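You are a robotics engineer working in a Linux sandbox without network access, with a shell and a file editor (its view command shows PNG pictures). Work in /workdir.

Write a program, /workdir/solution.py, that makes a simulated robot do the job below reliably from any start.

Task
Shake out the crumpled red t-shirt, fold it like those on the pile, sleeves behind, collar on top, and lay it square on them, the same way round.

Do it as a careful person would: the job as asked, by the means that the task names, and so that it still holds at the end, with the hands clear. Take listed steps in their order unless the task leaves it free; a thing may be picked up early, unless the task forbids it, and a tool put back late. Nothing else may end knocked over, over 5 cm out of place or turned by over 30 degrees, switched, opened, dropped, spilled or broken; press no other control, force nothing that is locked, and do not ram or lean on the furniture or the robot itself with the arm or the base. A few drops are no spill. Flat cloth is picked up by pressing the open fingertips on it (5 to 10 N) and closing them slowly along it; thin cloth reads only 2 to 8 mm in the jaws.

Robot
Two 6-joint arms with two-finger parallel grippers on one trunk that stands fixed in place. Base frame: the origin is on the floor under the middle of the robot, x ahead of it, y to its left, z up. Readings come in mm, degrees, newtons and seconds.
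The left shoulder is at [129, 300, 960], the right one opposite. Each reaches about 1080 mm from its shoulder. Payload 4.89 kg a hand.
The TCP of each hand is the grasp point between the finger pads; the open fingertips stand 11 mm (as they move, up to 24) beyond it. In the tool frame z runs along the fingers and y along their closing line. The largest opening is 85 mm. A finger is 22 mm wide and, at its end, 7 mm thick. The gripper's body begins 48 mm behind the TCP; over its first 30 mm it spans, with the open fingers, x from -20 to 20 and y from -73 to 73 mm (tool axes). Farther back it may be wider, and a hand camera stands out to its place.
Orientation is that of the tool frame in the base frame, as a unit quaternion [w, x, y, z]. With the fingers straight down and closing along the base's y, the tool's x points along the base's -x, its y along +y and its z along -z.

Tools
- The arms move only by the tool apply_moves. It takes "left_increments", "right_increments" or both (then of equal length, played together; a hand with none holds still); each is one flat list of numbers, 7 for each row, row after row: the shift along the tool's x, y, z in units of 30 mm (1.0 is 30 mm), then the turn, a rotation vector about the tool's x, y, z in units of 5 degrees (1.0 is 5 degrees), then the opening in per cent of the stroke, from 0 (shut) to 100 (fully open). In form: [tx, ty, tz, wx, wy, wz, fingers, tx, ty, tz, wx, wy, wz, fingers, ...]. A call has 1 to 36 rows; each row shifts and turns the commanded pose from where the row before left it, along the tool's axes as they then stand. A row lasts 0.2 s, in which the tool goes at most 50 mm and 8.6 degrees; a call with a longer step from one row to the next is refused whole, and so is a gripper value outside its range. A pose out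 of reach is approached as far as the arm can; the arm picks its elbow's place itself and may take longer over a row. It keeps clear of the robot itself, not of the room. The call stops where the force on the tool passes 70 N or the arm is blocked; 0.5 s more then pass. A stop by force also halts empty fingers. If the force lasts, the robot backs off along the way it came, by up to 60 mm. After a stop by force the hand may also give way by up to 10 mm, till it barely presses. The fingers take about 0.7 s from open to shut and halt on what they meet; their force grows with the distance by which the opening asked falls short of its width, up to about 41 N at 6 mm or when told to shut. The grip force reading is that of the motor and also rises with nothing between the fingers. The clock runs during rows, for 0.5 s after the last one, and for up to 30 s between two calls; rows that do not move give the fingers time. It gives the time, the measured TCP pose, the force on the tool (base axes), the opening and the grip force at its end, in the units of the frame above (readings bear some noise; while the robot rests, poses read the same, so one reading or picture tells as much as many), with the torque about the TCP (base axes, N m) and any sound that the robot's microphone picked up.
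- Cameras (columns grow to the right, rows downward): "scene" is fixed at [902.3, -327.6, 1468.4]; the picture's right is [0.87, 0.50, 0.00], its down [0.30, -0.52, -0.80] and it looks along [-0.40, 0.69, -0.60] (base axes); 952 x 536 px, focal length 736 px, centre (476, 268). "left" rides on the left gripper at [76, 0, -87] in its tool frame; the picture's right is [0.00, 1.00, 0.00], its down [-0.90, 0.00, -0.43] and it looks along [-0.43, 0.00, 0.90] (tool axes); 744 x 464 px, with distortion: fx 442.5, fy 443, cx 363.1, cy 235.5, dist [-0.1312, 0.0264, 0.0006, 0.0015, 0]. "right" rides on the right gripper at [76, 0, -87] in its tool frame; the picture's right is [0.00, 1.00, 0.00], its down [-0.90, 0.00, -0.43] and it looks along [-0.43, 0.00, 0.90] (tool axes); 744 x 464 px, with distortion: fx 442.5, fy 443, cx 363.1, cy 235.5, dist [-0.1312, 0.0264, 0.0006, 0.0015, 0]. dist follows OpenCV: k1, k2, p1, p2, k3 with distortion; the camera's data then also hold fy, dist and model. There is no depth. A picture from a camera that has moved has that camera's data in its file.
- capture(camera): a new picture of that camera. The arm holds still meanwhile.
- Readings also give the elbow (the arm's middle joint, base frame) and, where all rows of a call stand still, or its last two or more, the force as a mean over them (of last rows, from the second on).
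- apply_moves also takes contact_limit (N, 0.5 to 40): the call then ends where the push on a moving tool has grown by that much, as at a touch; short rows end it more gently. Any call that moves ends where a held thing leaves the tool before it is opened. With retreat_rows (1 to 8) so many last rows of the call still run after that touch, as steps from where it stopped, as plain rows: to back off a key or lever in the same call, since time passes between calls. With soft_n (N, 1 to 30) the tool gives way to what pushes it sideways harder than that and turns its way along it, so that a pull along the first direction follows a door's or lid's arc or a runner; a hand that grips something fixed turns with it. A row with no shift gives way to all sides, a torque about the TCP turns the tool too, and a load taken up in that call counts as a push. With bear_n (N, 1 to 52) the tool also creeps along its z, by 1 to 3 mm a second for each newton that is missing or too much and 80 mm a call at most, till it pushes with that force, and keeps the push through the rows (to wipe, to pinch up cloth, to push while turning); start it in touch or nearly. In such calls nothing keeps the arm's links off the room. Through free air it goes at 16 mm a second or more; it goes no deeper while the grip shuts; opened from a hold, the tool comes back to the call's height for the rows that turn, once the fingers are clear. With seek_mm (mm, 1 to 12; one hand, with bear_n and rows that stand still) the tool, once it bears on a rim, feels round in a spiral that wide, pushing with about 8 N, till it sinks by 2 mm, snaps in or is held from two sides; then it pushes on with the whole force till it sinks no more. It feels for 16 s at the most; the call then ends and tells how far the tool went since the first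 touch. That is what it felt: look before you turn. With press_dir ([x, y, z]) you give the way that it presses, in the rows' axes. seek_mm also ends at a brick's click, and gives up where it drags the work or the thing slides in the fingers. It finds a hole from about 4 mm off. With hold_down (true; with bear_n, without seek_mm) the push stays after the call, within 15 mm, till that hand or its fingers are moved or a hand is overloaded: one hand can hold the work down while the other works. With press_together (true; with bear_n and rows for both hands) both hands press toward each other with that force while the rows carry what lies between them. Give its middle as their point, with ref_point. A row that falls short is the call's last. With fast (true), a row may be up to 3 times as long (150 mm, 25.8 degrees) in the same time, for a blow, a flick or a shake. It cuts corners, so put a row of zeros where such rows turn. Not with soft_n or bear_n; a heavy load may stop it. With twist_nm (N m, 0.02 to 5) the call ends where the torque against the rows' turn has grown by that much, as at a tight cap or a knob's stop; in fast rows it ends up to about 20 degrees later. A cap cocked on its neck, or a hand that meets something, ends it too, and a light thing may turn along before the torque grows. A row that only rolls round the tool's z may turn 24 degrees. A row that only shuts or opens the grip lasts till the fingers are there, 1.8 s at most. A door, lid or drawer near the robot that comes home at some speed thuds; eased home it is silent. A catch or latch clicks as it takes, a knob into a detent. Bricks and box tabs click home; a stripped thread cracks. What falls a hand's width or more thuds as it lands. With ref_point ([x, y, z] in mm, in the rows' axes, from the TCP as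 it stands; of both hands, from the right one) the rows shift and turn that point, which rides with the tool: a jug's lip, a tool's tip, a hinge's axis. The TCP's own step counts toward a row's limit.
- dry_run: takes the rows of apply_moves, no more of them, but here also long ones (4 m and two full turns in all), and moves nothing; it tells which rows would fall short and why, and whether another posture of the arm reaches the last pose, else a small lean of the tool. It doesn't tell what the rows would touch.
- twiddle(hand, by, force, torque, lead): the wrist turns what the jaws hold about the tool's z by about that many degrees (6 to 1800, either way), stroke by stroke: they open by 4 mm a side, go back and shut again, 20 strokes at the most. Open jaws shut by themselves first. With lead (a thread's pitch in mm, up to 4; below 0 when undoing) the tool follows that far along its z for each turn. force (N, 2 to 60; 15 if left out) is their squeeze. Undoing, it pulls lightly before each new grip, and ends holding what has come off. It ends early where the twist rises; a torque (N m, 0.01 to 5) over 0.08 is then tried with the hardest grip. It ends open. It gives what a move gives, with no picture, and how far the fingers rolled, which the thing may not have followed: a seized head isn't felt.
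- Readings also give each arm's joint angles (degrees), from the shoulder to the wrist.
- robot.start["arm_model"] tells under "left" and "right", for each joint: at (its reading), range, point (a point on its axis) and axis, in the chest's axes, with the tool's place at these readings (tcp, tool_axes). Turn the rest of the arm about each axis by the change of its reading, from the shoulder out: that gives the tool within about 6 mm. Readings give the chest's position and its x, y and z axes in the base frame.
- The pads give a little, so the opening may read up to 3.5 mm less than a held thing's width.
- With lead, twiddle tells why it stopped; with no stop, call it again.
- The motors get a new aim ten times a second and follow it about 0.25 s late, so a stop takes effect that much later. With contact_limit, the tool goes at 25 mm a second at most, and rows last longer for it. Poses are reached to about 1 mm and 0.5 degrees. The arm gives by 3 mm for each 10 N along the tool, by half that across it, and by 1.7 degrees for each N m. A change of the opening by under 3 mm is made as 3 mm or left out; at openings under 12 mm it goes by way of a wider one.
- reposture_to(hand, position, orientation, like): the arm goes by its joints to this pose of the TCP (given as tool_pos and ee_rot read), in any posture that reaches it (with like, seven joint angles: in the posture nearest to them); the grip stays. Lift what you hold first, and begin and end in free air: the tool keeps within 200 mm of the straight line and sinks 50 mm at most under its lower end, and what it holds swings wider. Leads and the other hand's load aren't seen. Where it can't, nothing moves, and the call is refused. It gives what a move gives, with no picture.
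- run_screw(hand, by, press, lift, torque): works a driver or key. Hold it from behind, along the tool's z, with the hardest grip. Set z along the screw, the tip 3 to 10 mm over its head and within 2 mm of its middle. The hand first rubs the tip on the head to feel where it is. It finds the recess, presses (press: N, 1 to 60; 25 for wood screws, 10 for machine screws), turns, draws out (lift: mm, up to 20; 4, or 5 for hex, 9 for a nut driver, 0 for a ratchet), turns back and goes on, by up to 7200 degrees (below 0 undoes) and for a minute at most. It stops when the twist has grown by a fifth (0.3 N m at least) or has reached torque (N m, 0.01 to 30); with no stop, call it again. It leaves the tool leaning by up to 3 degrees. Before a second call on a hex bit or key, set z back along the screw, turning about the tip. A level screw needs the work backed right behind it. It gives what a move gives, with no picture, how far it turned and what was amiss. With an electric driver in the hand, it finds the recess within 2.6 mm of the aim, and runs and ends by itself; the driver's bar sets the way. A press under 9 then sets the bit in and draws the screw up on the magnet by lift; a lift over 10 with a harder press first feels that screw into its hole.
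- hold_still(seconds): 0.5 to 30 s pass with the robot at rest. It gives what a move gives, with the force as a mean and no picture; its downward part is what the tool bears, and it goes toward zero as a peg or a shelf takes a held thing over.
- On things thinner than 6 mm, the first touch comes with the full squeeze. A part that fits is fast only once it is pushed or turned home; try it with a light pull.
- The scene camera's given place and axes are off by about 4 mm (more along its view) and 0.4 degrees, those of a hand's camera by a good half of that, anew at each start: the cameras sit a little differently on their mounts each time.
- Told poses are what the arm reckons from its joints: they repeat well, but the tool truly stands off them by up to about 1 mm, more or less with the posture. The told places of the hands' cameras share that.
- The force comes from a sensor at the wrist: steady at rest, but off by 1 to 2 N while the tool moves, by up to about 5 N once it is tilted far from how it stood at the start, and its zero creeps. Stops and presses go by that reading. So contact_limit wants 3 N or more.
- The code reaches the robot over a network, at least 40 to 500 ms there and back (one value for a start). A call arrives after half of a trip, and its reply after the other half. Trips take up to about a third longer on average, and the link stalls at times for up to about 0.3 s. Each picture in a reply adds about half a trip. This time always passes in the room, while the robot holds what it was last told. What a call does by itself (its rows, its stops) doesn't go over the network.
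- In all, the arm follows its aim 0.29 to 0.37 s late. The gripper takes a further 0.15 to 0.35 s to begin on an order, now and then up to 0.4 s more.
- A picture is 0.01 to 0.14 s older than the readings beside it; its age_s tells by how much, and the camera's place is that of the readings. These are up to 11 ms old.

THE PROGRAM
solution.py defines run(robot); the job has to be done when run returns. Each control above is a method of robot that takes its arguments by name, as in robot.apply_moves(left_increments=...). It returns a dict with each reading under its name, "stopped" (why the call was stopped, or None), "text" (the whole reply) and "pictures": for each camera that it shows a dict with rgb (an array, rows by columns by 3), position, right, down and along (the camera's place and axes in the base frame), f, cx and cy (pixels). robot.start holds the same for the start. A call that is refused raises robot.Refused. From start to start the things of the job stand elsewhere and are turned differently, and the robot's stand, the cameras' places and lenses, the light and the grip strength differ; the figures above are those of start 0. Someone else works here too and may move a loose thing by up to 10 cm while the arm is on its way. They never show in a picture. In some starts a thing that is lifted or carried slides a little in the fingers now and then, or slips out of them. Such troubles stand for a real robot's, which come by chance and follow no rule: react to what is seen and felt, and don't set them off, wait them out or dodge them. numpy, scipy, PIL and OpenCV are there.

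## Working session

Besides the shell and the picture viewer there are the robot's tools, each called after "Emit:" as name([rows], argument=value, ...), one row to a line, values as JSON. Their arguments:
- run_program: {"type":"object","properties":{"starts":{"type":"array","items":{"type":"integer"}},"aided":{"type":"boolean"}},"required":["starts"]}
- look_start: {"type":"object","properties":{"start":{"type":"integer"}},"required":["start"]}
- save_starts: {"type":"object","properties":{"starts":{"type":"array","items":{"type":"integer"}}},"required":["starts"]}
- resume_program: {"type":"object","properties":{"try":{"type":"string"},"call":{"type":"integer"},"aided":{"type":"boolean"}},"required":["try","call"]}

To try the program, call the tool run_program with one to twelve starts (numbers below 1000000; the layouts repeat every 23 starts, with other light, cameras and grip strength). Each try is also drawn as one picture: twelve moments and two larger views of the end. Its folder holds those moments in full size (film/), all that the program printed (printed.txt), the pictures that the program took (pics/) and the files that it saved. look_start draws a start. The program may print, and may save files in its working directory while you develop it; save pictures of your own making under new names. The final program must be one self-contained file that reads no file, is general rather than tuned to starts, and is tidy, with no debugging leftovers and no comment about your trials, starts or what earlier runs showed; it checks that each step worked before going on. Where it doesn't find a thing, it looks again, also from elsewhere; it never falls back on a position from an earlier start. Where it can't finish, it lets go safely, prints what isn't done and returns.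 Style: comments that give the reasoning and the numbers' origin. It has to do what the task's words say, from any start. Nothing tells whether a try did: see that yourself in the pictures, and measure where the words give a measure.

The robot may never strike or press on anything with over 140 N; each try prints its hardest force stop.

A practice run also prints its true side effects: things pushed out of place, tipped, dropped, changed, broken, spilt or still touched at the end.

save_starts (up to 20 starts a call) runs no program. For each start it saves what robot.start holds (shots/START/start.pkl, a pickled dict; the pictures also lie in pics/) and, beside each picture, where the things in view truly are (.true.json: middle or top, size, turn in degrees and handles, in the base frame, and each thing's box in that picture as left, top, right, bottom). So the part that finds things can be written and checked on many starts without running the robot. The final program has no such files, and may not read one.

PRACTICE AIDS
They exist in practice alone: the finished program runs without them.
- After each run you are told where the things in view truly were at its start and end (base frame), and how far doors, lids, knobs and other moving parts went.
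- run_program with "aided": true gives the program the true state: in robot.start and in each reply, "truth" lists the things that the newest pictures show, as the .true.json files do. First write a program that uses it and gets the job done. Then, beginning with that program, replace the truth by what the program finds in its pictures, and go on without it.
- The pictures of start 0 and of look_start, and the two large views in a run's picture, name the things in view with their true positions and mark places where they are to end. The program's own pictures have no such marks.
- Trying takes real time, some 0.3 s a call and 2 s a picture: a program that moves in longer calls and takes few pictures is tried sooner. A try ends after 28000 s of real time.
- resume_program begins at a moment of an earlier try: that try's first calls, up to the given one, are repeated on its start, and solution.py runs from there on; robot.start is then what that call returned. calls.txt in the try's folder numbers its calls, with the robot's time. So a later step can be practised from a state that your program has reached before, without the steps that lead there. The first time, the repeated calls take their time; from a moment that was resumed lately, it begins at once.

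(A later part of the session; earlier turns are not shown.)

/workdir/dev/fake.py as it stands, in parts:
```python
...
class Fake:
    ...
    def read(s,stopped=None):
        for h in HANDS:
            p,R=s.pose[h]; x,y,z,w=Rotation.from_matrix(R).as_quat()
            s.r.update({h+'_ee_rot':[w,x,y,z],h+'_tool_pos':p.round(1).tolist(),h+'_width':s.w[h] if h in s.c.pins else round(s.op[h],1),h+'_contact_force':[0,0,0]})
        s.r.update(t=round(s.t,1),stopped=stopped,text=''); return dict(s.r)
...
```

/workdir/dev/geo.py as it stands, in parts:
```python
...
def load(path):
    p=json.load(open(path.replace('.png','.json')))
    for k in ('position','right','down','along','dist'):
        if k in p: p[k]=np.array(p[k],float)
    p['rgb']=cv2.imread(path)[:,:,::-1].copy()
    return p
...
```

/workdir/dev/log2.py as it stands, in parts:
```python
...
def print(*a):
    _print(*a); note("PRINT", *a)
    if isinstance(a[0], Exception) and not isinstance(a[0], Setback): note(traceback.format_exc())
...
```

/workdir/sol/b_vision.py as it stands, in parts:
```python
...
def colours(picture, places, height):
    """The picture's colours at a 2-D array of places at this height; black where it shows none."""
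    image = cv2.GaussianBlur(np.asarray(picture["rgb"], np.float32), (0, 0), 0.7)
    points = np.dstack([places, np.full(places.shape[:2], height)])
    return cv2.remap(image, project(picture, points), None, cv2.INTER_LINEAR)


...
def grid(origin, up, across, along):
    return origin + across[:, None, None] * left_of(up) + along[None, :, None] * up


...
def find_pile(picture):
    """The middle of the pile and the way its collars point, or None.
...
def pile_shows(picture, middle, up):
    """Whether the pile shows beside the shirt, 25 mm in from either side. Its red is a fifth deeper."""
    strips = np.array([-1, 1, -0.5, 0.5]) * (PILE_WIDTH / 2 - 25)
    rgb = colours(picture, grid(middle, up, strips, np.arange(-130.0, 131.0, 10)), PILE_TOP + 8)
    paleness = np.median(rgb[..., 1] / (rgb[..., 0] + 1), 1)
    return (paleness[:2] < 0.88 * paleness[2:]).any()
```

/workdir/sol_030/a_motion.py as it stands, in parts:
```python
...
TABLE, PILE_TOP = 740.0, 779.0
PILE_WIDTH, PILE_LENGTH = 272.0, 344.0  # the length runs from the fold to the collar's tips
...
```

View /workdir/out/a.png

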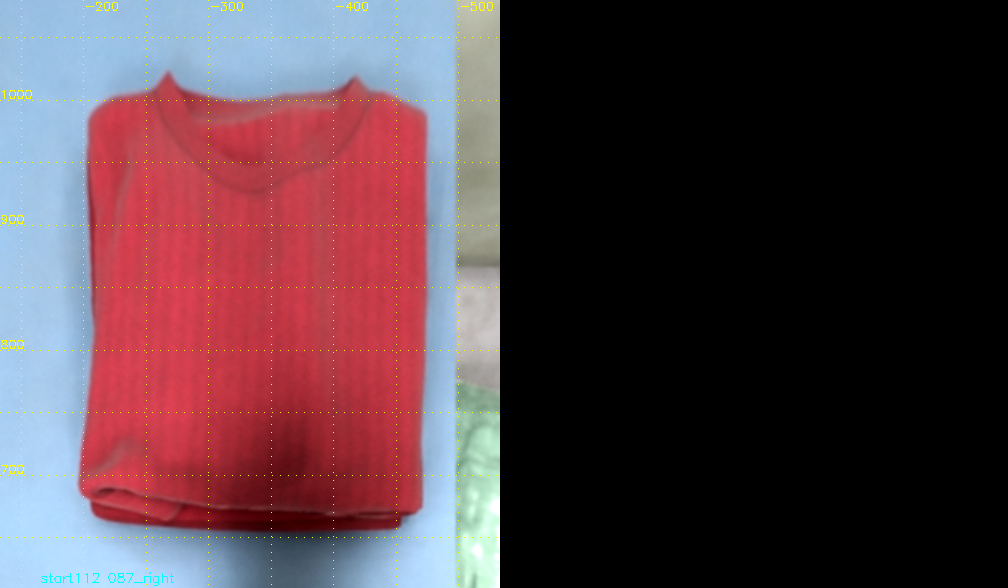

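View /workdir/runs/030_start112/pics/087_right.png

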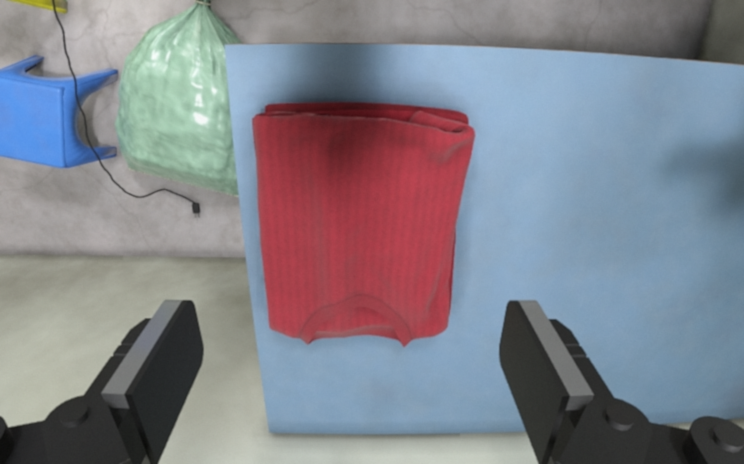

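```bash
cd /workdir; sed -n 290,560p solution.py
```

```text
                # played again, in case the fingers were still on their way, and then the rest.
                retries -= 1
                self.reading = self.robot.hold_still(seconds=0.5)
                reached = self.row_reached(part, 4)
                played = max(reached - 1, 0)
            stopped = self.reading["stopped"]
            for hand, track in part.items():
                tip, axes, self.opening[hand] = track[reached]
                astray = stopped or np.linalg.norm(self.measured(hand)[0] - tip) > 8
                self.aim[hand] = self.measured(hand) if astray else (tip, axes)
            self.check_hold()
            if stopped and "contact_limit" in options:
                return True
            if stopped:
                raise Setback(f"a move was stopped ({stopped})")
            rows = {hand: track[played:] for hand, track in rows.items()}
        return False

    def row_reached(self, tracks, slack):
        """The last row that lies at most slack mm farther from the hands than the nearest one."""
        gaps = np.max([[np.linalg.norm(self.measured(hand)[0] - tip) for tip, _, _ in track]
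                       for hand, track in tracks.items()], 0)
        return np.flatnonzero(gaps < gaps.min() + slack)[-1]

    def check_hold(self):
        # Empty jaws read 0.0 mm, two layers of this cloth 2.3 mm or more.
        lost = {hand for hand in self.holding if self.width(hand) < 0.6}
        self.holding -= lost
        if lost:
            raise Setback("the cloth slipped out of the " + " and ".join(sorted(lost)) + " hand")

    def picture(self, camera):
        return self.robot.capture(camera=camera)["pictures"][camera]


# ---------------------------------------------------------------------------------------------
# Seeing. Cloth that lies flat is measured on a map of the table, made from the hands' pictures.
# ---------------------------------------------------------------------------------------------

CELL = 2.0
MAP_X, MAP_Y = np.arange(400.0, 1400.0, CELL), np.arange(-700.0, 1000.0, CELL)
MAP = np.stack(np.meshgrid(MAP_X, MAP_Y, indexing="ij"), -1)


def project(picture, points):
    """Pixel coordinates of points of the base frame; far outside for points not in view."""
    axes = np.array([picture[name] for name in ("right", "down", "along")])
    x, y, depth = np.moveaxis((np.asarray(points) - picture["position"]) @ axes.T, -1, 0)
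    x, y = x / np.maximum(depth, 1e-3), y / np.maximum(depth, 1e-3)
    r2 = np.minimum(x * x + y * y, 2.0)
    k1, k2, p1, p2, k3 = picture.get("dist", np.zeros(5))
    radial = 1 + r2 * (k1 + r2 * (k2 + r2 * k3))
    u = picture["cx"] + picture["f"] * (x * radial + 2 * p1 * x * y + p2 * (r2 + 2 * x * x))
    v = picture["cy"] + picture.get("fy", picture["f"]) * (y * radial + p1 * (r2 + 2 * y * y) + 2 * p2 * x * y)
    return np.where((r2 < 2.0)[..., None], np.stack([u, v], -1), -1e4).astype(np.float32)


def colours(picture, places, height):
    """The picture's colours at a 2-D array of places at this height; black where it shows none."""
    image = cv2.GaussianBlur(np.asarray(picture["rgb"], np.float32), (0, 0), 0.7)
    points = np.dstack([places, np.full(places.shape[:2], height)])
    return cv2.remap(image, project(picture, points), None, cv2.INTER_LINEAR)


def redness(rgb):
    """About 0.5 on the shirts, in light and shade, 0.05 on walls and floor, -0.2 on the table."""
    return (rgb[..., 0] - (rgb[..., 1] + rgb[..., 2]) / 2) / (rgb[..., 0] + 20.0) * 0.85


def is_red(rgb):
    return (redness(rgb) > 0.2) & (rgb[..., 2] > 0.7 * rgb[..., 1])


def is_table(rgb):
    """Blueness is judged against the table's own in this picture: the cameras' casts differ."""
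    blueness = (rgb[..., 2] - rgb[..., 0]) / (rgb[..., 2] + rgb[..., 0] + 10.0)
    seen = (rgb.sum(-1) > 0) & ~is_red(rgb)
    own = np.percentile(blueness[seen], 85) if seen.any() else 1.0
    return seen & (blueness > own - 0.085)


def disc(diameter):
    cells = 2 * int(diameter / CELL / 2) + 1
    return cv2.getStructuringElement(cv2.MORPH_ELLIPSE, (cells, cells))


def morph(mask, operation, diameter):
    return cv2.morphologyEx(mask.astype(np.uint8), operation, disc(diameter)).astype(bool)


def largest(mask):
    labels, count = ndimage.label(mask)
    return labels == 1 + np.bincount(labels.ravel())[1:].argmax() if count else mask


def outline(mask):
    """The border of the mask's largest part in mm, a point every 2 mm, anticlockwise."""
    contour = max(cv2.findContours(mask.astype(np.uint8), cv2.RETR_EXTERNAL, cv2.CHAIN_APPROX_NONE)[0], key=len)
    points = ndimage.gaussian_filter1d(MAP[contour[:, 0, 1], contour[:, 0, 0]], 1.0, axis=0, mode="wrap")
    run = np.r_[0, np.cumsum(np.linalg.norm(np.diff(points, axis=0), axis=1))]
    points = np.stack([np.interp(np.arange(0, run[-1], 2.0), run, column) for column in points.T], -1)
    return points if cv2.contourArea(points.astype(np.float32), True) > 0 else points[::-1]


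def lookup(layer, points):
    cells = np.moveaxis((np.asarray(points)[..., :2] - MAP[0, 0]) / CELL, -1, 0)
    return ndimage.map_coordinates(layer, cells, order=0, mode="nearest")


def map_of(pictures, height):
    """Where the plane at this height shows red, and where bare table. The rest is hidden or beyond.

    A heap's sides spread over the table differently in each picture, so a place counts as red
    only if no picture shows the table there."""
    views = [colours(picture, MAP, height) for picture in pictures]
    bare = np.any([morph(is_table(view), cv2.MORPH_OPEN, 6) for view in views], 0)
    red = np.any([is_red(view) for view in views], 0) & ~bare
    return morph(morph(red, cv2.MORPH_CLOSE, 6), cv2.MORPH_OPEN, 6), bare


def corners_of(border, span=36.0):
    """The outline's convex corners, sharpest first, as (tip, direction into the cloth, angle)."""
    shift = int(span / 2)
    ahead, behind = np.roll(border, -shift, 0) - border, np.roll(border, shift, 0) - border
    first = np.arctan2(ahead[:, 1], ahead[:, 0])
    angle = (np.arctan2(behind[:, 1], behind[:, 0]) - first) % (2 * np.pi)
    peaks = np.flatnonzero((angle == ndimage.minimum_filter1d(angle, shift, mode="wrap")) & (angle < 2.6))
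    return [(border[i], heading(np.degrees(first[i] + angle[i] / 2))[:2], np.degrees(angle[i]))
            for i in peaks[np.argsort(angle[peaks])]]


def left_of(direction):
    return np.array([-direction[1], direction[0]])


def azimuth_of(direction):
    return np.degrees(np.arctan2(direction[1], direction[0]))


def local(points, origin, up):
    """Points as (along up, to its left) from origin."""
    return (points - origin) @ np.array([up, left_of(up)]).T


def grid(origin, up, across, along):
    return origin + across[:, None, None] * left_of(up) + along[None, :, None] * up


def fit_line(points, way):
    """A point of the line, its direction (about as way) and how far the points stray from it."""
    vx, vy, x, y = cv2.fitLine(points.astype(np.float32), cv2.DIST_HUBER, 2.0, 0.01, 0.01).ravel().astype(float)
    direction = np.array([vx, vy]) * np.copysign(1, np.dot([vx, vy], way))
    return np.array([x, y]), direction, np.percentile(abs((points - [x, y]) @ left_of(direction)), 90)


def crossing(mask, origin, direction):
    """Where the line through origin enters and leaves the mask, as two points."""
    run = np.arange(-700.0, 700.0)
    inside = run[largest(lookup(mask, origin + np.outer(run, direction)))]
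    return origin + np.outer(inside[[0, -1]] if len(inside) else [0, 0], direction)


def crossings(mask, origin, direction, offsets):
    """The entries and the exits of lines that run so far to the left of that one."""
    return np.stack([crossing(mask, origin + offset * left_of(direction), direction) for offset in offsets], 1)


def fit_corner(picture, tip, inward):
    """Fits a cloth corner of 84 to 100 degrees that lies on the table to the picture near tip.

    Returns the misfit (the edges' mean distance, about 0.5 mm for a hem corner), the tip and the
    direction into the cloth."""
    steps = np.arange(-66.0, 67.0, 1.5)
    places = grid(tip, inward, steps, steps)
    rgb = colours(picture, places, TABLE + 3)
    seen = rgb.sum(-1) > 0
    if seen[20:-20, 20:-20].mean() < 0.7:
        return np.inf, tip, inward
    places, red, radius = places[seen], is_red(rgb)[seen], 42.0

    def misfit(pose):
        along, across = local(places, pose[:2], heading(pose[2])[:2]).T
        half = np.radians(np.clip(pose[3], 84, 100) / 2)
        wedge = np.clip((along * np.sin(half) - abs(across) * np.cos(half)) / 1.5 + 0.5, 0, 1)
        wrong = abs(wedge - red) @ np.clip(radius - np.hypot(along, across), 0, 1)
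        return wrong * 1.5 ** 2 / (2 * radius) + max(0.0, np.linalg.norm(pose[:2] - tip) - 20)

    start = np.r_[tip, azimuth_of(inward), 94]
    fit = optimize.minimize(misfit, start, method="Nelder-Mead",
                            options=dict(initial_simplex=start + 5 * np.eye(5, 4), xatol=0.4, fatol=0.02))
    return fit.fun, fit.x[:2], heading(fit.x[2])[:2]


def roughness(picture, tip, inward):
    """How fast the brightness changes just inside a corner, in thousandths for each mm.

    A corner that lies flat is evenly lit (about 4); one made by a fold is round and shaded (7 and up)."""
    first, second = (unit(inward + side * 0.9 * left_of(inward)) for side in (1, -1))
    steps = np.arange(5.0, 37.0)
    rgb = colours(picture, tip + steps[:, None, None] * first + steps[None, :, None] * second, TABLE + 3)
    light = ndimage.gaussian_filter(np.log(rgb[..., 0] + 10), 2.5, mode="nearest")
    return 1000 * np.hypot(*np.gradient(light)).mean()


def rate_corner(pictures, border, tip, inward):
    """How unlike a hem corner this corner of the outline looks, with its fitted tip and direction."""
    fits = [(picture, *fit_corner(picture, tip, inward)) for picture in pictures]
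    fits = [(4 * misfit + roughness(picture, *pose), *pose) for picture, misfit, *pose in fits if misfit < np.inf]
    if not fits:
        return np.inf, tip, inward
    costs, tips, inwards = (np.array(column) for column in zip(*fits))
    tip, inward = tips.mean(0), unit(inwards.sum(0))
    # Hem and side seam run on straight for longer than the 170 mm of a sleeve's end.
    nearest = spatial.cKDTree(border)
    edges = [[tip + k * heading(azimuth_of(inward) + side * half)[:2] for k in range(20, 300, 10)]
             for side in (1, -1) for half in (42, 46, 50)]
    straight = (nearest.query(np.array(edges))[0] < 10).mean(1).reshape(2, 3).max(1).mean()
    return costs.mean() - 8 * straight, tip, inward


def find_neckline(picture, height, near, up):
    """Looks for the seam of the front neckband within 90 mm to either side of near.

    The collar's far edge may lie 35 mm short of near or, if it is tucked under, 55 mm beyond.
    Returns its score and the middle of the collar's far edge. The score is the mean depth of the
    dark line in units of the picture's grain: over 2 on a front, about 1 on a back or plain cloth."""
    rgb = colours(picture, grid(near, up, np.arange(-190.0, 191.0), np.arange(-150.0, 81.0)), height)
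    inside = ndimage.binary_erosion(is_red(ndimage.gaussian_filter(rgb, (2, 2, 0))), iterations=5)
    if inside.sum() < 5000:
        return 0.0, near
    light = np.log(rgb.sum(-1) + 10)
    light -= ndimage.gaussian_filter(light, 6)
    bends = np.array([inside * ndimage.gaussian_filter(light, 1.6, order=o) for o in ((2, 0), (1, 1), (0, 2))])
    bends /= max(1.48 * np.median(abs(bends[2][inside])), 3e-4)
    sweep = np.radians(np.arange(-72, 73, 2.0))
    best = 0.0, near
    for turn in np.arange(-12, 13, 4):
        # Half width and depth of the arc: on the flat shirt, and drawn together by wrinkles.
        for wide, deep in ((86, 85), (80, 85), (86, 77), (80, 92), (72, 88)):
            arc = local(np.c_[wide * np.sin(sweep), -deep * np.cos(sweep) ** 1.3], 0, heading(turn)[:2])
            total, shown = 0, 0
            for (u, v), tangent in zip(np.round(arc).astype(int), np.gradient(arc, axis=0)):
                a, b = left_of(unit(tangent))
                window = np.s_[..., 100 + u:281 + u, 115 + v:206 + v]
                total = total + np.clip(np.tensordot([a * a, 2 * a * b, b * b], bends[window], 1), -3, 3)
                shown = shown + inside[window]
            # Scaled so that grain alone scores alike however much of the arc lies on the cloth.
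            scores = total / np.sqrt(np.maximum(shown, len(arc) / 2) * len(arc))
            i, j = np.unravel_index(scores.argmax(), scores.shape)
            if scores[i, j] > best[0]:
                best = scores[i, j], near + (i - 90) * left_of(up) + (j - 35) * up
    return best


def find_pile(picture):
    """The middle of the pile and the way its collars point, or None.

    The pile is the red thing farthest to the right. It is measured from its right and its near
    edge, because the loose shirt may touch it on the left."""
    red = morph(map_of([picture], PILE_TOP)[0] & (MAP[..., 0] > 560), cv2.MORPH_OPEN, 100)
    if not red.any():
        return None
    red &= MAP[..., 1] < MAP[red][:, 1].min() + PILE_WIDTH
    point, up, stray = fit_line(crossings(red, MAP[red].mean(0), EY[:2], range(-100, 101, 10))[0], EX[:2])
    near, far = np.median(crossings(red, point, up, np.arange(-50, 51, 10) + PILE_WIDTH / 2), 1)
    # The outline takes in the pile's near side (14 mm) and cuts off the collar's tips (12 mm).
    middle = (near + far) / 2 + 13 * up
    fits = stray < 8 and abs(np.linalg.norm(far - near) - PILE_LENGTH) < 30
    return (middle, up) if fits and find_neckline(picture, PILE_TOP, far, up)[0] > NECKLINE_SCORE else None
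```

```bash
cd /workdir; sed -n 560,805p solution.py
```

```text
def pile_shows(picture, middle, up):
    """Whether the pile shows beside the shirt, 25 mm in from either side. Its red is a fifth deeper."""
    strips = np.array([-1, 1, -0.5, 0.5]) * (PILE_WIDTH / 2 - 25)
    rgb = colours(picture, grid(middle, up, strips, np.arange(-130.0, 131.0, 10)), PILE_TOP + 8)
    paleness = np.median(rgb[..., 1] / (rgb[..., 0] + 1), 1)
    return (paleness[:2] < 0.88 * paleness[2:]).any()


# ---------------------------------------------------------------------------------------------
# The job. Each step checks what it starts from and returns the step that follows.
# ---------------------------------------------------------------------------------------------

DOWN = wish(z=-0.3 * EZ)
ACROSS = wish(y=1.5 * EY, z=-0.3 * EZ)  # both hands alike, so that the hem hangs untwisted
# Laying cloth down, the fingers trail, so that the gripper's body keeps off what lies already.
TRAILING = wish(z=2 * unit(-1.3 * EY - EZ))
HALF_LENGTH = 347.0  # from the collar's far edge to the fold, as on the pile; the bend takes 8 of it
SIDE_LINE = 143.0  # from the shirt's middle to a side fold: half the pile's width and 7 for the bend
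SEAM_INSET = 24.0  # a finger is 22 mm wide and has to stand wholly on the cloth
TIME_LIMIT = 560.0  # seconds; the job takes about 170 when nothing has to be done twice


class Job:
    def __init__(self, robot):
        self.arms = Arms(robot)
        self.front = self.back = self.wall = None  # the table's edges
        self.pile = None  # its middle and the way its collars point
        self.lane = None  # the y along which the shirt is shaken out and spread
        self.packet = None  # where the collar of the halved shirt was laid
        self.lays = 0  # how often the shirt was laid out from the corner now in the left hand
        self.doubted = np.zeros(2)  # the last corner that did not show from close by
        self.undone = "the shirt is not folded"

    # ----- Looking

    def look(self, **places):
        """Pictures from the hands, held open and fingers down with their tips at these places."""
        self.arms.opening.update({hand: STROKE for hand in places})
        self.arms.move(**{hand: [Way(place, 3 * frame(0.0, 0.0, 0.0))] for hand, place in places.items()})
        return [self.arms.picture(hand) for hand in places]

    def survey(self):
        """Finds the table and the pile. From 550 mm up, the two hands see the whole table."""
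        for left, right in (((650, 300, 1290), (630, -200, 1290)), ((600, 380, 1380), (660, -300, 1260)),
                            ((620, 330, 1350), (630, -130, 1270))):
            pictures = self.look(left=left, right=right)
            red, bare = map_of(pictures, TABLE)
            top = largest(morph(red | bare, cv2.MORPH_OPEN, 60))
            rows, columns = np.flatnonzero(top.sum(1) > 150), np.flatnonzero(top.sum(0) > 100)
            if self.front is None and len(rows) and len(columns):
                self.front, self.back, self.wall = MAP_X[rows[0]], MAP_X[rows[-1]], MAP_Y[columns[-1]]
            # Later on the shirt may cover the pile; then it stands where it was last seen.
            self.pile = find_pile(pictures[1]) or self.pile
            if self.pile and self.front:
                # As near the right arm as leaves room for a sleeve beside the pile.
                self.lane = max(self.pile[0][1] + 400, 130)
                self.arms.clearance = self.clearance
                return pictures
        raise Setback("the pile of folded shirts was not found")

    def clearance(self, balls):
        """How far each arm pose keeps off the walls, the table and the pile; the fingers may touch."""
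        x, y, z = np.moveaxis(balls, -1, 0)
        off_pile = abs(local(balls[..., :2], *self.pile)) - [PILE_LENGTH / 2 + 14, PILE_WIDTH / 2 + 7]
        below = np.where(off_pile.max(-1) < BALL_RADII, PILE_TOP, np.where(x > self.front - BALL_RADII, TABLE, 0.0))
        gaps = np.minimum(self.wall - y, self.back - x) - 25
        gaps[:, :-2] = np.minimum(gaps, z - below - 5)[:, :-2]
        return (gaps - BALL_RADII).min(1)

    def beside_pile(self, pictures, height=TABLE + 3):
        """The map of the loose shirt, as far as it lies left of the pile; None if there is none."""
        beside = local(MAP, *self.pile)[..., 1] > PILE_WIDTH / 2 + 22
        cloth = largest(map_of(pictures, height)[0] & beside & (MAP[..., 0] > self.front - 20))
        return cloth if cloth.sum() * CELL ** 2 > 120 ** 2 else None

    # ----- Handling

    def pinch(self, spots, opening, press, thickness, floor=TABLE):
        """Pinches up flat cloth. spots gives each hand's place and its wishes for the tool's axes.

        The fingertips touch down, go press mm deeper (3.3 N each) and shut along the table. A grip
        thinner than thickness holds only the tip of a crease, or too few layers, and is taken again
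        wider and harder."""
        arms, hands = self.arms, list(spots)
        for attempt in range(3):
            arms.opening.update({hand: opening for hand in spots})
            arms.move(**{hand: [Way(at(place, floor + 80), wishes),
                                Way(at(place, floor + 16), 2 * wishes, 40, level=True)][min(attempt, 1):]
                         for hand, (place, wishes) in spots.items()})
            for hand in spots:
                if not any(arms.shift({hand: np.outer(np.arange(1, 8), -3 * EZ)}, contact_limit=4) for _ in range(4)):
                    raise Setback("the fingers found nothing to press on")
            jaws = opening * np.array([1, 0.7, 0.35, 0])
            rise = {hand: (tip_reach(opening) - tip_reach(jaws)) * arms.axes(hand)[2, 2] for hand in spots}
            arms.shift({hand: np.outer(rise[hand] - press, EZ) for hand in spots}, jaws)
            spots = {hand: spot for hand, spot in spots.items() if arms.width(hand) < thickness - attempt}
            if not spots:
                arms.holding |= set(hands)
                return
            # Opening the same way back, still pressing, spreads the crease out again.
            arms.shift({hand: np.outer(np.r_[rise[hand][2::-1] - rise[hand][3], 10], EZ) for hand in spots},
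                       np.r_[jaws[2::-1], opening])
            opening, press = opening + 8, press + 1
        self.let_go(hands)
        raise Missed("the fingers closed on no cloth")

    def pinch_corner(self, hand, tip, inward, inset, opening, press):
        """Pinches a corner across its middle line, after a last look from close above it."""
        def spot():
            closing = at(left_of(inward), 0)
            # Of the two ways round, the one with the camera towards the robot is easier on the wrist.
            closing *= np.copysign(1, closing @ np.cross(EZ, at(tip, 0) - BASE[hand]))
            return tip + inset * inward, wish(y=closing, z=-0.5 * EZ)

        place, wishes = spot()
        self.arms.opening[hand] = opening
        self.arms.move(**{hand: [Way(at(place, TABLE + 90), 2 * wishes, level=True)]})
        misfit, close_tip, close_inward = fit_corner(self.arms.picture(hand), tip, inward)
        if misfit < 2 and close_inward @ inward > 0.9:
            tip, inward = close_tip, close_inward
        elif np.linalg.norm(tip - self.doubted) > 20:
            # If a new look from afar finds it here again, it was only hidden from this side.
            self.doubted = tip
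            raise Missed("the corner is no longer where it was seen")
        self.pinch({hand: spot()}, opening, press, 3.3)

    def let_go(self, hands, opening=40.0):
        """Opens and draws the fingers out backwards. A leaning hand rises as its lower finger sinks."""
        arms, shifts = self.arms, {}
        arms.holding -= set(hands)
        for hand in hands:
            back, lift = -arms.axes(hand)[:, 2], EZ * abs(arms.axes(hand)[2, 1]) * opening / 2
            shifts[hand] = [lift / 2, lift, lift + 0.1 * EZ, lift + 25 * back + 3 * EZ, lift + 60 * back + 20 * EZ]
        arms.shift(shifts, [opening / 2] + [opening] * 4)

    def shake(self, hands, stroke, times=2):
        """The cloth is flung out and back in one row each way, with a row of rest at the turns."""
        self.arms.shift({hand: [stroke, stroke, 0 * stroke, 0 * stroke] * times for hand in hands})

    def span(self):
        return np.linalg.norm(self.arms.tip("left") - self.arms.tip("right"))

    def carry(self, path, span, facing=0, slope=0):
        """Carries cloth stretched between the hands.

        Each waypoint is (the point between the hands, step, azimuth of the line from the right hand
        to the left, wishes). With facing above or below 0 the tools' x stays along or against that
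        line, as the creases in the fingers run, and their outer ends rise by slope."""
        def way(side, middle, step, azimuth, wishes):
            line = heading(azimuth)
            along_crease = wish(x=1.5 * facing * (line + side * slope * EZ))
            return Way(middle + side * span / 2 * line, wishes + along_crease, step)

        self.arms.move(**{hand: [way(SIDE[hand], *waypoint) for waypoint in path] for hand in HANDS})

    # ----- The steps

    def take_first_corner(self, bias=lambda tip: 0.0):
        """Takes the corner most like a hem corner. bias adds to its cost what is known from its place."""
        pictures = self.survey()
        cloth = self.beside_pile(pictures)
        if cloth is None:
            return self.fetch
        border = outline(cloth)
        # What hangs over the table's edge makes corners too.
        rated = [rate_corner(pictures, border, tip, inward) for tip, inward, angle in corners_of(border)
                 if angle < 135 and tip[0] > self.front + 25
                 and self.arms.reaches("left", Way(at(tip + 26 * inward, TABLE), level=True))]
        if not rated:
            return lambda: self.fetch(MAP.reshape(-1, 2)[ndimage.distance_transform_edt(cloth).argmax()])
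        _, tip, inward = min(rated, key=lambda corner: corner[0] + bias(corner[1]))
        self.pinch_corner("left", tip, inward, 26, 42, 1.3)
        self.lays = 0
        return self.lay_out

    def lay_out(self):
        """Hung from a hem corner, the shirt reaches 780 mm down, with the far shoulder lowest.

        Stretched from that corner to the shoulder, the other hem corner hangs down alone, and it
        stays behind, flat, when the hands sink forward to the table."""
        arms, y = self.arms, self.pile[0][1]
        self.lays += 1
        if "right" in arms.holding:
            self.let_go(["right"])
        top = np.array([760, y + 440, 1600])
        ahead = unit(at(top - BASE["right"], 0))
        level = wish(z=3 * ahead, x=-2 * EZ)
        lifted = at(arms.tip("left") - 20 * EX, max(arms.tip("left")[2], TABLE + 150))
        arms.opening["right"] = STROKE
        arms.move(left=[Way(lifted, step=70), Way(top, step=100)],
                  right=[Way(arms.tip("right")), Way(top - 600 * EZ - 330 * ahead, level)])
        self.shake(["left"], -90 * EZ, 1)
        for depth in (660, 560, 440):
            grip = top - depth * EZ
            arms.opening["right"] = STROKE
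            arms.move(right=[Way(grip - 150 * ahead, level), Way(grip + 25 * ahead, level, 60)])
            arms.shift({"right": [0.1 * EZ, 0.2 * EZ]}, [30, 0])
            if arms.width("right") > 1.5:
                break
        else:
            raise Setback("the right hand did not get the hanging shirt")
        arms.holding.add("right")
        span = self.span() - 15
        y += 630 - span / 2
        self.carry([((700, y, 1380), 80, 90, ACROSS)], span)
        self.shake(HANDS, -70 * EZ, 1)
        self.carry([((610, y, 1260), 70, 90, ACROSS), ((620, y, 1170), 45, 90, ACROSS),
                    ((1020, y, 810), 45, 90, ACROSS)], span)
        # The right hand may hold a thick bunch. It opens wide and rises, so that nothing is dragged along.
        self.let_go(["right"], STROKE)
        arms.move(right=[Way(at(arms.tip("right") - 40 * EX, 1060), wish(z=-2 * EZ), 70)])
        return self.take_second_corner

    def take_second_corner(self):
        """The other hem corner is the one from which a straight edge runs to the left hand."""
        held, y = self.arms.tip("left")[:2], self.pile[0][1]
        for place in ((620, min(y + 260, 20), 1210), (560, min(y + 340, 100), 1150)):
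            picture, = self.look(right=place)
            cloth = self.beside_pile([picture])
            if cloth is None:
                continue
            border = outline(cloth)
            nearest = spatial.cKDTree(border)
            for tip, inward, angle in corners_of(border):
                # The hem, less what the left hand has gathered and lifted, shows 360 to 400 mm long.
                hem = held - tip
                stray = nearest.query(tip + np.outer(np.arange(30, 200, 10), unit(hem)))[0].mean()
                if angle < 135 and 335 < np.linalg.norm(hem) < 440 and stray < 22 and tip[0] > self.front - 5:
                    # Hem corners cost under 8; a collar's tip or a fold as far from the hand over 25.
                    cost, tip, inward = rate_corner([picture], border, tip, inward)
                    if cost < 20:
                        self.pinch_corner("right", tip, inward, 34, 54, 2.8)
                        return self.shake_out
        raise Setback("the second hem corner does not show")

    def shake_out(self):
        """Shakes the shirt by its hem and spreads it with the collar at the far side."""
        arms, y = self.arms, self.lane
        arms.move(**{hand: [Way(arms.tip(hand) + 120 * EZ, step=70), Way((760, y + SIDE[hand] * 180, 1470), ACROSS, 90)]
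                     for hand in HANDS})
        # Between two corner grips the hem comes taut at about 400 mm.
        if not arms.shift({hand: np.outer(np.arange(1, 21) / 20, SIDE[hand] * 55 * EY) for hand in HANDS},
                          contact_limit=4):
            raise Setback("the hands do not hold the ends of the hem")
        span = self.span() - 12
```

```bash
cd /workdir; nproc; ls dev; grep -ln "pile_shows" dev/*.py; cat dev/mk.sh; sed -n 1,40p dev/o.py; cat runs/030_start112/pics/087_right.json | head -40; ls runs | tr '\n' ' '; sed -n 66,92p runs/030_start112/calls.txt | cut -c1-150
```

```text
2
b_vision_old.py
base.py
collar.py
e1.py
e2.py
e3.py
e4.py
e5.py
e6.py
e7.py
edges.py
fake.py
ff.sh
fin.sh
geo.py
half.json
kin.py
kinfake.py
lg.sh
log.py
log2.py
m0.py
m1.py
m2.py
m3.py
mk.sh
mont.py
neck.py
neck2.py
o.py
pinches.py
plane.py
recover.py
resume.py
rs.sh
t1.py
t2.py
t_52.py
t_air.py
t_b.py
t_collar.py
t_heap.py
t_heap2.py
t_heap3.py
t_insp.py
t_job.py
t_job2.py
t_last.py
t_neck.py
t_neck2.py
t_pile.py
t_put.py
t_ridge.py
t_strip.py
t_tips.py
v1.py
v2.py
dev/t_strip.py
#!/bin/bash
# mk.sh [log]
cd /workdir
cat sol/a_motion.py sol/b_vision.py sol/c_job.py > solution.py
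[ "$1" = log ] && cat dev/log2.py >> solution.py
python3 -m py_compile solution.py && rm -rf __pycache__
import sys; sys.path.insert(0,'dev'); import geo, numpy as np, cv2
# usage: o.py out res cols  file:x0:x1:y0:y1[:z] ...
out,res,cols=sys.argv[1],float(sys.argv[2]),int(sys.argv[3]); ims=[]
for a in sys.argv[4:]:
    f,*n=a.split(':'); n=list(map(float,n)); z=n[4] if len(n)>4 else 743
    im=geo.ortho(geo.load(f),z,n[1],n[0],n[3],n[2],res).astype(float)
    im=np.clip((im-20)*1.35,0,255).astype(np.uint8)
    im=np.ascontiguousarray(im)
    for x in range(400,1400,50):
        r=int((n[1]-x)/res)
        if 0<=r<im.shape[0]:
            im[r,::8]=(255,255,0)
            if x%100==0: cv2.putText(im,str(x),(0,r-2),0,0.4,(255,255,0),1)
    for y in range(-700,1000,50):
        c=int((n[3]-y)/res)
        if 0<=c<im.shape[1]:
            im[::8,c]=(255,255,0)
            if y%100==0: cv2.putText(im,str(y),(c+1,10),0,0.4,(255,255,0),1)
    cv2.putText(im,f.split('/')[1][4:]+' '+f.split('/')[-1][:-4],(40,im.shape[0]-6),0,0.45,(0,255,255),1)
    ims.append(im)
H=max(i.shape[0] for i in ims); W=max(i.shape[1] for i in ims)
ims=[np.pad(i,((0,H-i.shape[0]),(0,W-i.shape[1]+4),(0,0))) for i in ims]
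while len(ims)%cols: ims.append(np.zeros_like(ims[0]))
geo.save(out,np.vstack([np.hstack(ims[i:i+cols]) for i in range(0,len(ims),cols)]))
{"position": [574.3, -337.8, 1339.8], "right": [-0.0102, 1.0, 0.0053], "down": [0.9031, 0.0069, 0.4293], "along": [0.4292, 0.0091, -0.9031], "f": 442.5, "cx": 363.1, "cy": 235.5, "fy": 443.0, "dist": [-0.1312, 0.0264, 0.0006, 0.0015, 0], "model": "radial", "age_s": 0.043}002_start1 004_start0 005_start0 006_start0 007_start1 007_start12 007_start20 007_start3 007_start5 007_start7 007_start8 007_start9 008_start0 008_start1 008_start20 008_start3 008_start7 008_start8 009_start0 009_start1 009_start20 009_start3 009_start7 009_start8 010_start0 010_start1 010_start20 010_start3 010_start7 010_start8 011_start0 011_start1 011_start20 011_start3 011_start7 011_start8 012_start0 012_start1 012_start3 013_start8 014_start0 014_start1 014_start20 014_start3 014_start7 014_start8 015_start0 015_start1 015_start3 016_start25 016_start28 016_start30 016_start33 016_start37 016_start43 017_start27 017_start29 017_start32 017_start34 017_start35 017_start51 018_start36 018_start38 018_start39 018_start40 018_start41 018_start42 019_start38 020_start38 021_start38 022_start38 023_start38 024_start44 024_start45 024_start46 024_start47 024_start53 024_start54 025_start49 025_start50 025_start56 025_start57 025_start60 025_start74 026_start48 026_start52 026_start55 026_start58 026_start59 026_start61 026_start63 026_start64 026_start65 026_start66 026_start76 026_start97 027_start66 028_start52 029_start0 029_start11 029_start20 029_start3 029_start5 029_start7 030_start100 030_start101 030_start102 030_start103 030_start104 030_start105 030_start106 030_start112 030_start119 030_start120 030_start121 030_start122 66 180.7 s apply_moves
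67 182.9 s apply_moves
68 185.3 s apply_moves
69 188.3 s apply_moves
70 190.2 s apply_moves
71 194.4 s apply_moves
72 200.1 s apply_moves
73 201.9 s apply_moves
74 204.5 s apply_moves
75 204.7 s capture
76 204.9 s capture
77 207.6 s apply_moves
78 207.8 s capture
79 209.3 s apply_moves
80 210.9 s apply_moves
81 214.7 s apply_moves
82 220.2 s apply_moves
83 222.0 s apply_moves
84 224.2 s apply_moves
85 226.4 s apply_moves
86 228.5 s apply_moves
87 230.9 s apply_moves
88 233.9 s apply_moves
89 236.3 s apply_moves
90 238.2 s apply_moves
91 240.8 s apply_moves
92 242.9 s apply_moves
```

```bash
cd /workdir; cat dev/t_strip.py; cat dev/t_last.py; cat dev/fin.sh; sed -n 1,30p dev/geo.py; grep -n capture runs/030_start112/calls.txt | head -20; ls -la --time-style=full-iso runs/030_start1*/printed.txt runs/030_start1*/solution.py runs/028_start52/{solution.py,printed.txt} runs/027_start66/{solution.py,printed.txt}; for d in runs/030_*; do echo $d $(ls -la --time-style=full-iso $d/pics | awk '{print $7}' | grep : | cut -c1-5 | sort | sed -n '1p;$p') $(tail -1 $d/calls.txt); done
```

```text
import sys, glob; sys.path.insert(0,'dev')
import geo, numpy as np
exec(open('sol/a_motion.py').read()+open('sol/b_vision.py').read())
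o=[]
for d in sorted(glob.glob('runs/02[456]_start*'))+sorted(glob.glob('runs/01[678]_start*')):
    if d[-2:] in ('66','28'): continue
    fs=sorted(glob.glob(d+'/pics/*_right.png'))
    p1=geo.load(fs[-1]); middle,up=find_pile(geo.load(fs[1]))
    strips = np.array([-1, 1, -0.5, 0.5]) * (PILE_WIDTH / 2 - 25)
    rgb = colours(p1, grid(middle, up, strips, np.arange(-130.0, 131.0, 10)), PILE_TOP + 8)
    pl = np.median(rgb[..., 1] / (rgb[..., 0] + 1), 1)
    o.append('%s:%.2f%s'%(d[-2:],(pl[:2]/pl[2:]).min(),'*'*int(pile_shows(p1,middle,up))))
print(*o)
# plans the last fold without cloth and prints how the tools stand along it
import sys, numpy as np, pickle
src=''.join(open(f'sol/{n}.py').read() for n in ('a_motion','b_vision','c_job')); M={}; exec(src,M); globals().update(M)
class R:
    class Refused(Exception): pass
    def __init__(s):
        s.start=pickle.load(open('shots/20/start.pkl','rb')); s.r=dict(s.start); s.rows=[]
    def apply_moves(s,**k):
        tr={}
        for h in HANDS:
            if h+'_increments' not in k: continue
            w,x,y,z=s.r[h+'_ee_rot']; A=Rotation.from_quat([x,y,z,w]).as_matrix(); p=np.array(s.r[h+'_tool_pos'],float); tr[h]=[]
            for row in np.reshape(k[h+'_increments'],(-1,7)):
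                p=p+A@row[:3]*30; A=A@Rotation.from_rotvec(row[3:6]*5,degrees=True).as_matrix(); tr[h].append((p+24*A[:,2],A))
            q=Rotation.from_matrix(A).as_quat(); s.r[h+'_ee_rot']=[q[3],*q[:3]]; s.r[h+'_tool_pos']=p; s.r[h+'_width']=max(7,row[6]*.85)
        s.last=tr; s.r['stopped']='touch' if 'contact_limit' in k else None; return dict(s.r)
_plan=Arms.plan
def plan(self,hand,*a):
    r=_plan(self,hand,*a); self.f[hand]=max(f for _,_,f in r); return r
Arms.plan=plan; Arms.f={}
_carry=Job.carry
def carry(self,*a):
    _carry(self,*a); tr=self.arms.robot.last; out=''
    for h in HANDS:
        out+=f'  {h[0]} f{Arms.f[h]:.0f}'
        for i in np.linspace(0,len(tr[h])-1,4).round().astype(int)[1:]:
            o=tr[h][i][0]-tr[HANDS[h=='left']][i][0]; o/=np.linalg.norm(o); x=tr[h][i][1][:,0]; x=x*np.sign(x@o)
            out+=f' [yaw{np.degrees(np.arctan2(np.cross(o,x)[2],o@x)):4.0f} up{np.degrees(np.arcsin(x[2])):4.0f} lean{np.degrees(np.arccos(-tr[h][i][1][2,2])):3.0f}]'
    print(len(tr['left']),out)
Job.carry=carry
for px,py in ((841,-333),(841,-233),(841,-133),(891,-283)):
    print('pile',px,py); j=Job(R()); j.front,j.back,j.wall=px-251,px+349,py+1033; j.pile=(np.array([px,py],float),np.array([1.,0])); j.lane=max(py+400,130); j.arms.clearance=j.clearance
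    y=max(py+158,-85)+30; j.measure_packet=lambda:(np.array([752.,y]),np.array([762.,y+343]))
    j.arms.move(left=[Way((650,y+215,1260),3*frame(0,0,0))],right=[Way((630,min(py+30,y-215),1270),3*frame(0,0,0))])
    j.fold_onto_pile()
#!/bin/bash
# fin.sh batch start:pileY[:dx] ...  -> out/a.png (finals) out/b.png (packets) out/c.png (flats)
B=$1; shift; F=""; P=""; L=""
for a in "$@"; do IFS=: read s y dx <<< "$a"; dx=${dx:-0}; d=runs/${B}_start$s/pics
  F="$F $(ls $d/*_right.png | tail -1):$((610+dx)):$((1080+dx)):$((y-200)):$((y+200)):797"
  py=$((y+158)); [ $py -lt -85 ] && py=-85
  P="$P $(ls $d/*_left.png | tail -2 | head -1):500:1100:$((py-75)):$((py+475)):748"
  ly=$((y+400)); [ $ly -lt 130 ] && ly=130
  L="$L $(ls $d/*_left.png | tail -3 | head -1):520:1200:$((ly-370)):$((ly+390)):743"
done
python3 dev/o.py out/a.png 0.8 3 $F; python3 dev/o.py out/b.png 1.1 3 $P; python3 dev/o.py out/c.png 1.5 3 $L
import numpy as np, cv2, json, pickle
def load(path):
    p=json.load(open(path.replace('.png','.json')))
    for k in ('position','right','down','along','dist'):
        if k in p: p[k]=np.array(p[k],float)
    p['rgb']=cv2.imread(path)[:,:,::-1].copy()
    return p
def project(p,P):
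    P=np.asarray(P,float)
    d=P-p['position']
    z=d@p['along']; zz=np.where(z>1e-3,z,1e-3)
    x=d@p['right']/zz; y=d@p['down']/zz
    ok=(z>1)
    if 'dist' in p:
        k1,k2,p1,p2,k3=p['dist']; r2=x*x+y*y
        ok&=r2<1.6
        s=1+k1*r2+k2*r2*r2+k3*r2**3
        x,y=x*s+2*p1*x*y+p2*(r2+2*x*x), y*s+p1*(r2+2*y*y)+2*p2*x*y
    u=p['cx']+p['f']*x; v=p['cy']+p.get('fy',p['f'])*y
    return np.stack([np.where(ok,u,-1e4),np.where(ok,v,-1e4)],-1)
def rays(p,uv):
    uv=np.asarray(uv,float); sh=uv.shape[:-1]
    K=np.array([[p['f'],0,p['cx']],[0,p.get('fy',p['f']),p['cy']],[0,0,1.]])
    n=cv2.undistortPointsIter(uv.reshape(-1,1,2),K,p.get('dist',np.zeros(5)),None,None,(3,30,1e-6)).reshape(*sh,2)
    d=n[...,:1]*p['right']+n[...,1:]*p['down']+p['along']
    return d/np.linalg.norm(d,axis=-1,keepdims=True)
def onplane(p,uv,z):
    d=rays(p,uv); t=(z-p['position'][2])/d[...,2]
    return p['position']+d*t[...,None]
def ortho(p,z,x0=1400,x1=450,y0=950,y1=-550,res=1.5):
2:2 1.9 s capture
3:3 2.2 s capture
5:5 5.7 s capture
19:19 50.7 s capture
21:21 52.7 s capture
34:34 89.4 s capture
37:37 93.9 s capture
38:38 94.2 s capture
51:51 137.5 s capture
52:52 137.7 s capture
64:64 177.1 s capture
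65:65 177.4 s capture
75:75 204.7 s capture
76:76 204.9 s capture
78:78 207.8 s capture
104:104 274.5 s capture
105:105 274.8 s capture
107:107 279.1 s capture
109:109 283.1 s capture
110:110 283.4 s capture
-rw-r--r-- 1 agent agent   614 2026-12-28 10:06:35.987359905 +0000 runs/027_start66/printed.txt
-rw-r--r-- 1 agent agent   183 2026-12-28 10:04:12.971442765 +0000 runs/027_start66/solution.py
-rw-r--r-- 1 agent agent    35 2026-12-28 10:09:27.625460291 +0000 runs/028_start52/printed.txt
-rw-r--r-- 1 agent agent 58920 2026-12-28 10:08:47.218190644 +0000 runs/028_start52/solution.py
-rw-r--r-- 1 agent agent    52 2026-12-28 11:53:47.857759569 +0000 runs/030_start100/printed.txt
-rw-r--r-- 1 agent agent 57304 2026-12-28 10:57:06.482214737 +0000 runs/030_start100/solution.py
-rw-r--r-- 1 agent agent   146 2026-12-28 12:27:19.209855724 +0000 runs/030_start101/printed.txt
-rw-r--r-- 1 agent agent 57304 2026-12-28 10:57:01.947240070 +0000 runs/030_start101/solution.py
-rw-r--r-- 1 agent agent    35 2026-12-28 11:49:31.853747331 +0000 runs/030_start102/printed.txt
-rw-r--r-- 1 agent agent 57304 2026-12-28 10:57:00.747698572 +0000 runs/030_start102/solution.py
-rw-r--r-- 1 agent agent    35 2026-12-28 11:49:27.961747144 +0000 runs/030_start103/printed.txt
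-rw-r--r-- 1 agent agent 57304 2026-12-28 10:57:05.002701443 +0000 runs/030_start103/solution.py
-rw-r--r-- 1 agent agent    35 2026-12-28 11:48:51.981745424 +0000 runs/030_start104/printed.txt
-rw-r--r-- 1 agent agent 57304 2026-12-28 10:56:06.891711171 +0000 runs/030_start104/solution.py
-rw-r--r-- 1 agent agent    35 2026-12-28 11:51:56.869754263 +0000 runs/030_start105/printed.txt
-rw-r--r-- 1 agent agent 57304 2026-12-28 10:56:09.244229286 +0000 runs/030_start105/solution.py
-rw-r--r-- 1 agent agent    77 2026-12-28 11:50:55.901751349 +0000 runs/030_start106/printed.txt
-rw-r--r-- 1 agent agent 57304 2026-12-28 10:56:07.948507325 +0000 runs/030_start106/solution.py
-rw-r--r-- 1 agent agent   387 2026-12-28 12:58:54.221946318 +0000 runs/030_start112/printed.txt
-rw-r--r-- 1 agent agent 57304 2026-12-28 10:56:08.668259678 +0000 runs/030_start112/solution.py
-rw-r--r-- 1 agent agent    35 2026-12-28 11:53:30.925758760 +0000 runs/030_start119/printed.txt
-rw-r--r-- 1 agent agent 57304 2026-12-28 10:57:03.433580654 +0000 runs/030_start119/solution.py
-rw-r--r-- 1 agent agent    35 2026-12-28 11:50:56.337751369 +0000 runs/030_start120/printed.txt
-rw-r--r-- 1 agent agent 57304 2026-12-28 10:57:06.045478386 +0000 runs/030_start120/solution.py
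-rw-r--r-- 1 agent agent    35 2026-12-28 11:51:09.945752020 +0000 runs/030_start121/printed.txt
-rw-r--r-- 1 agent agent 57304 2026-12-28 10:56:09.100649932 +0000 runs/030_start121/solution.py
-rw-r--r-- 1 agent agent    35 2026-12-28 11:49:16.689746606 +0000 runs/030_start122/printed.txt
-rw-r--r-- 1 agent agent 57304 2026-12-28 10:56:08.948336095 +0000 runs/030_start122/solution.py
runs/030_start100 00:00 11:54 69 200.0 s capture
runs/030_start101 00:00 12:28 157 435.2 s capture
runs/030_start102 00:00 11:50 69 173.2 s capture
runs/030_start103 00:00 11:50 69 168.1 s capture
runs/030_start104 00:00 11:49 65 171.4 s capture
runs/030_start105 00:00 11:52 69 177.8 s capture
runs/030_start106 00:00 11:51 69 165.4 s capture
runs/030_start112 00:00 13:00 221 570.5 s apply_moves
runs/030_start119 00:00 11:54 73 209.3 s capture
runs/030_start120 00:00 11:51 69 170.3 s capture
runs/030_start121 00:00 11:51 65 170.4 s capture
runs/030_start122 00:00 11:49 66 165.2 s capture
```

```bash
cd /workdir; cat > dev/t_strip2.py <<'EOF'
import sys, glob, pickle; sys.path.insert(0,'dev')
import geo, numpy as np
exec(open('sol/a_motion.py').read()+open('sol/b_vision.py').read())
data={}
for d in sorted(glob.glob('runs/030_start*'))+sorted(glob.glob('runs/02[456]_start*'))+sorted(glob.glob('runs/01[678]_start*')):
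    if d[-3:] in ('t66','t28'): continue
    fs=sorted(glob.glob(d+'/pics/*_right.png'))
    f=fs[-1]
    if d.endswith('t112'): f=d+'/pics/087_right.png'
    p1=geo.load(f); 
    if p1['position'][2]<1300: f=fs[-2]; p1=geo.load(f)
    pile=find_pile(geo.load(fs[1]))
    if pile is None: print(d,'no pile'); continue
    middle,up=pile
    data[d[5:]]=(f,middle,up)
    strips = np.array([-1, 1, -0.5, 0.5]) * (PILE_WIDTH / 2 - 25)
    rgb = colours(p1, grid(middle, up, strips, np.arange(-130.0, 131.0, 10)), PILE_TOP + 8)
    pl = np.median(rgb[..., 1] / (rgb[..., 0] + 1), 1)
    print(d[5:],f[-13:],np.round(pl,3),np.round(pl[:2]/pl[2:],2),'*'*int(pile_shows(p1,middle,up)))
pickle.dump(data,open('out/insp.pkl','wb'))
EOF
time python3 dev/t_strip2.py
```

```text
030_start100 094_right.png [0.35  0.357 0.345 0.348] [1.01 1.03] 
030_start101 194_right.png [0.353 0.363 0.376 0.366] [0.94 0.99] 
030_start102 092_right.png [0.388 0.395 0.399 0.382] [0.97 1.03] 
030_start103 092_right.png [0.403 0.4   0.42  0.4  ] [0.96 1.  ] 
030_start104 087_right.png [0.391 0.382 0.397 0.396] [0.99 0.96] 
030_start105 092_right.png [0.38  0.378 0.381 0.38 ] [1.   0.99] 
030_start106 089_right.png [0.387 0.398 0.393 0.387] [0.98 1.03] 
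030_start112 087_right.png [0.378 0.388 0.444 0.379] [0.85 1.02] *
030_start119 099_right.png [0.391 0.393 0.384 0.39 ] [1.02 1.01] 
030_start120 092_right.png [0.39  0.376 0.384 0.384] [1.02 0.98] 
030_start121 087_right.png [0.358 0.359 0.358 0.356] [1.   1.01] 
030_start122 086_right.png [0.388 0.378 0.38  0.388] [1.02 0.97] 
024_start44 085_right.png [0.378 0.38  0.375 0.376] [1.01 1.01] 
024_start45 098_right.png [0.381 0.378 0.364 0.375] [1.05 1.01] 
024_start46 092_right.png [0.364 0.367 0.368 0.366] [0.99 1.  ] 
024_start47 090_right.png [0.385 0.383 0.373 0.374] [1.03 1.02] 
024_start53 086_right.png [0.397 0.39  0.385 0.398] [1.03 0.98] 
024_start54 086_right.png [0.376 0.376 0.374 0.369] [1.01 1.02] 
025_start49 087_right.png [0.389 0.396 0.401 0.389] [0.97 1.02] 
025_start50 086_right.png [0.36  0.368 0.357 0.363] [1.01 1.02] 
025_start56 090_right.png [0.342 0.344 0.342 0.345] [1. 1.] 
025_start57 092_right.png [0.371 0.371 0.377 0.365] [0.98 1.02] 
025_start60 085_right.png [0.375 0.388 0.373 0.373] [1.01 1.04] 
025_start74 091_right.png [0.384 0.381 0.377 0.391] [1.02 0.98] 
026_start48 085_right.png [0.379 0.373 0.379 0.373] [1. 1.] 
026_start52 087_right.png [0.299 0.377 0.375 0.394] [0.8  0.96] *
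026_start55 090_right.png [0.367 0.367 0.377 0.369] [0.97 0.99] 
026_start58 094_right.png [0.399 0.392 0.39  0.386] [1.02 1.02] 
026_start59 103_right.png [0.38  0.372 0.4   0.387] [0.95 0.96] 
026_start61 091_right.png [0.388 0.403 0.386 0.388] [1.01 1.04] 
026_start63 104_right.png [0.397 0.41  0.398 0.407] [1.   1.01] 
026_start64 088_right.png [0.349 0.361 0.355 0.347] [0.98 1.04] 
026_start65 093_right.png [0.374 0.382 0.375 0.376] [1.   1.02] 
026_start76 088_right.png [0.368 0.365 0.37  0.36 ] [1.   1.01] 
026_start97 086_right.png [0.388 0.393 0.381 0.383] [1.02 1.03] 
016_start25 082_right.png [0.347 0.356 0.353 0.347] [0.98 1.02] 
016_start30 082_right.png [0.361 0.354 0.366 0.351] [0.99 1.01] 
016_start33 080_right.png [0.388 0.389 0.39  0.384] [0.99 1.01] 
016_start37 084_right.png [0.373 0.367 0.37  0.367] [1.01 1.  ] 
016_start43 078_right.png [0.354 0.359 0.349 0.352] [1.01 1.02] 
017_start27 088_right.png [0.395 0.392 0.394 0.386] [1.   1.01] 
017_start29 094_right.png [0.374 0.376 0.376 0.375] [0.99 1.  ] 
017_start32 092_right.png [0.392 0.386 0.423 0.415] [0.93 0.93] 
017_start34 090_right.png [0.385 0.371 0.392 0.375] [0.98 0.99] 
017_start35 098_right.png [0.399 0.396 0.399 0.411] [1.   0.96] 
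017_start51 098_right.png [0.387 0.376 0.381 0.373] [1.02 1.01] 
018_start36 087_right.png [0.384 0.367 0.382 0.364] [1.   1.01] 
018_start38 086_right.png [0.376 0.365 0.365 0.367] [1.03 0.99] 
018_start39 086_right.png [0.372 0.369 0.373 0.366] [1.   1.01] 
018_start40 092_right.png [0.388 0.404 0.392 0.388] [0.99 1.04] 
018_start41 091_right.png [0.356 0.349 0.355 0.357] [1.   0.98] 
018_start42 093_right.png [0.381 0.375 0.389 0.378] [0.98 0.99] 
real	0m13.838s
user	0m13.228s
sys	0m0.695s
```

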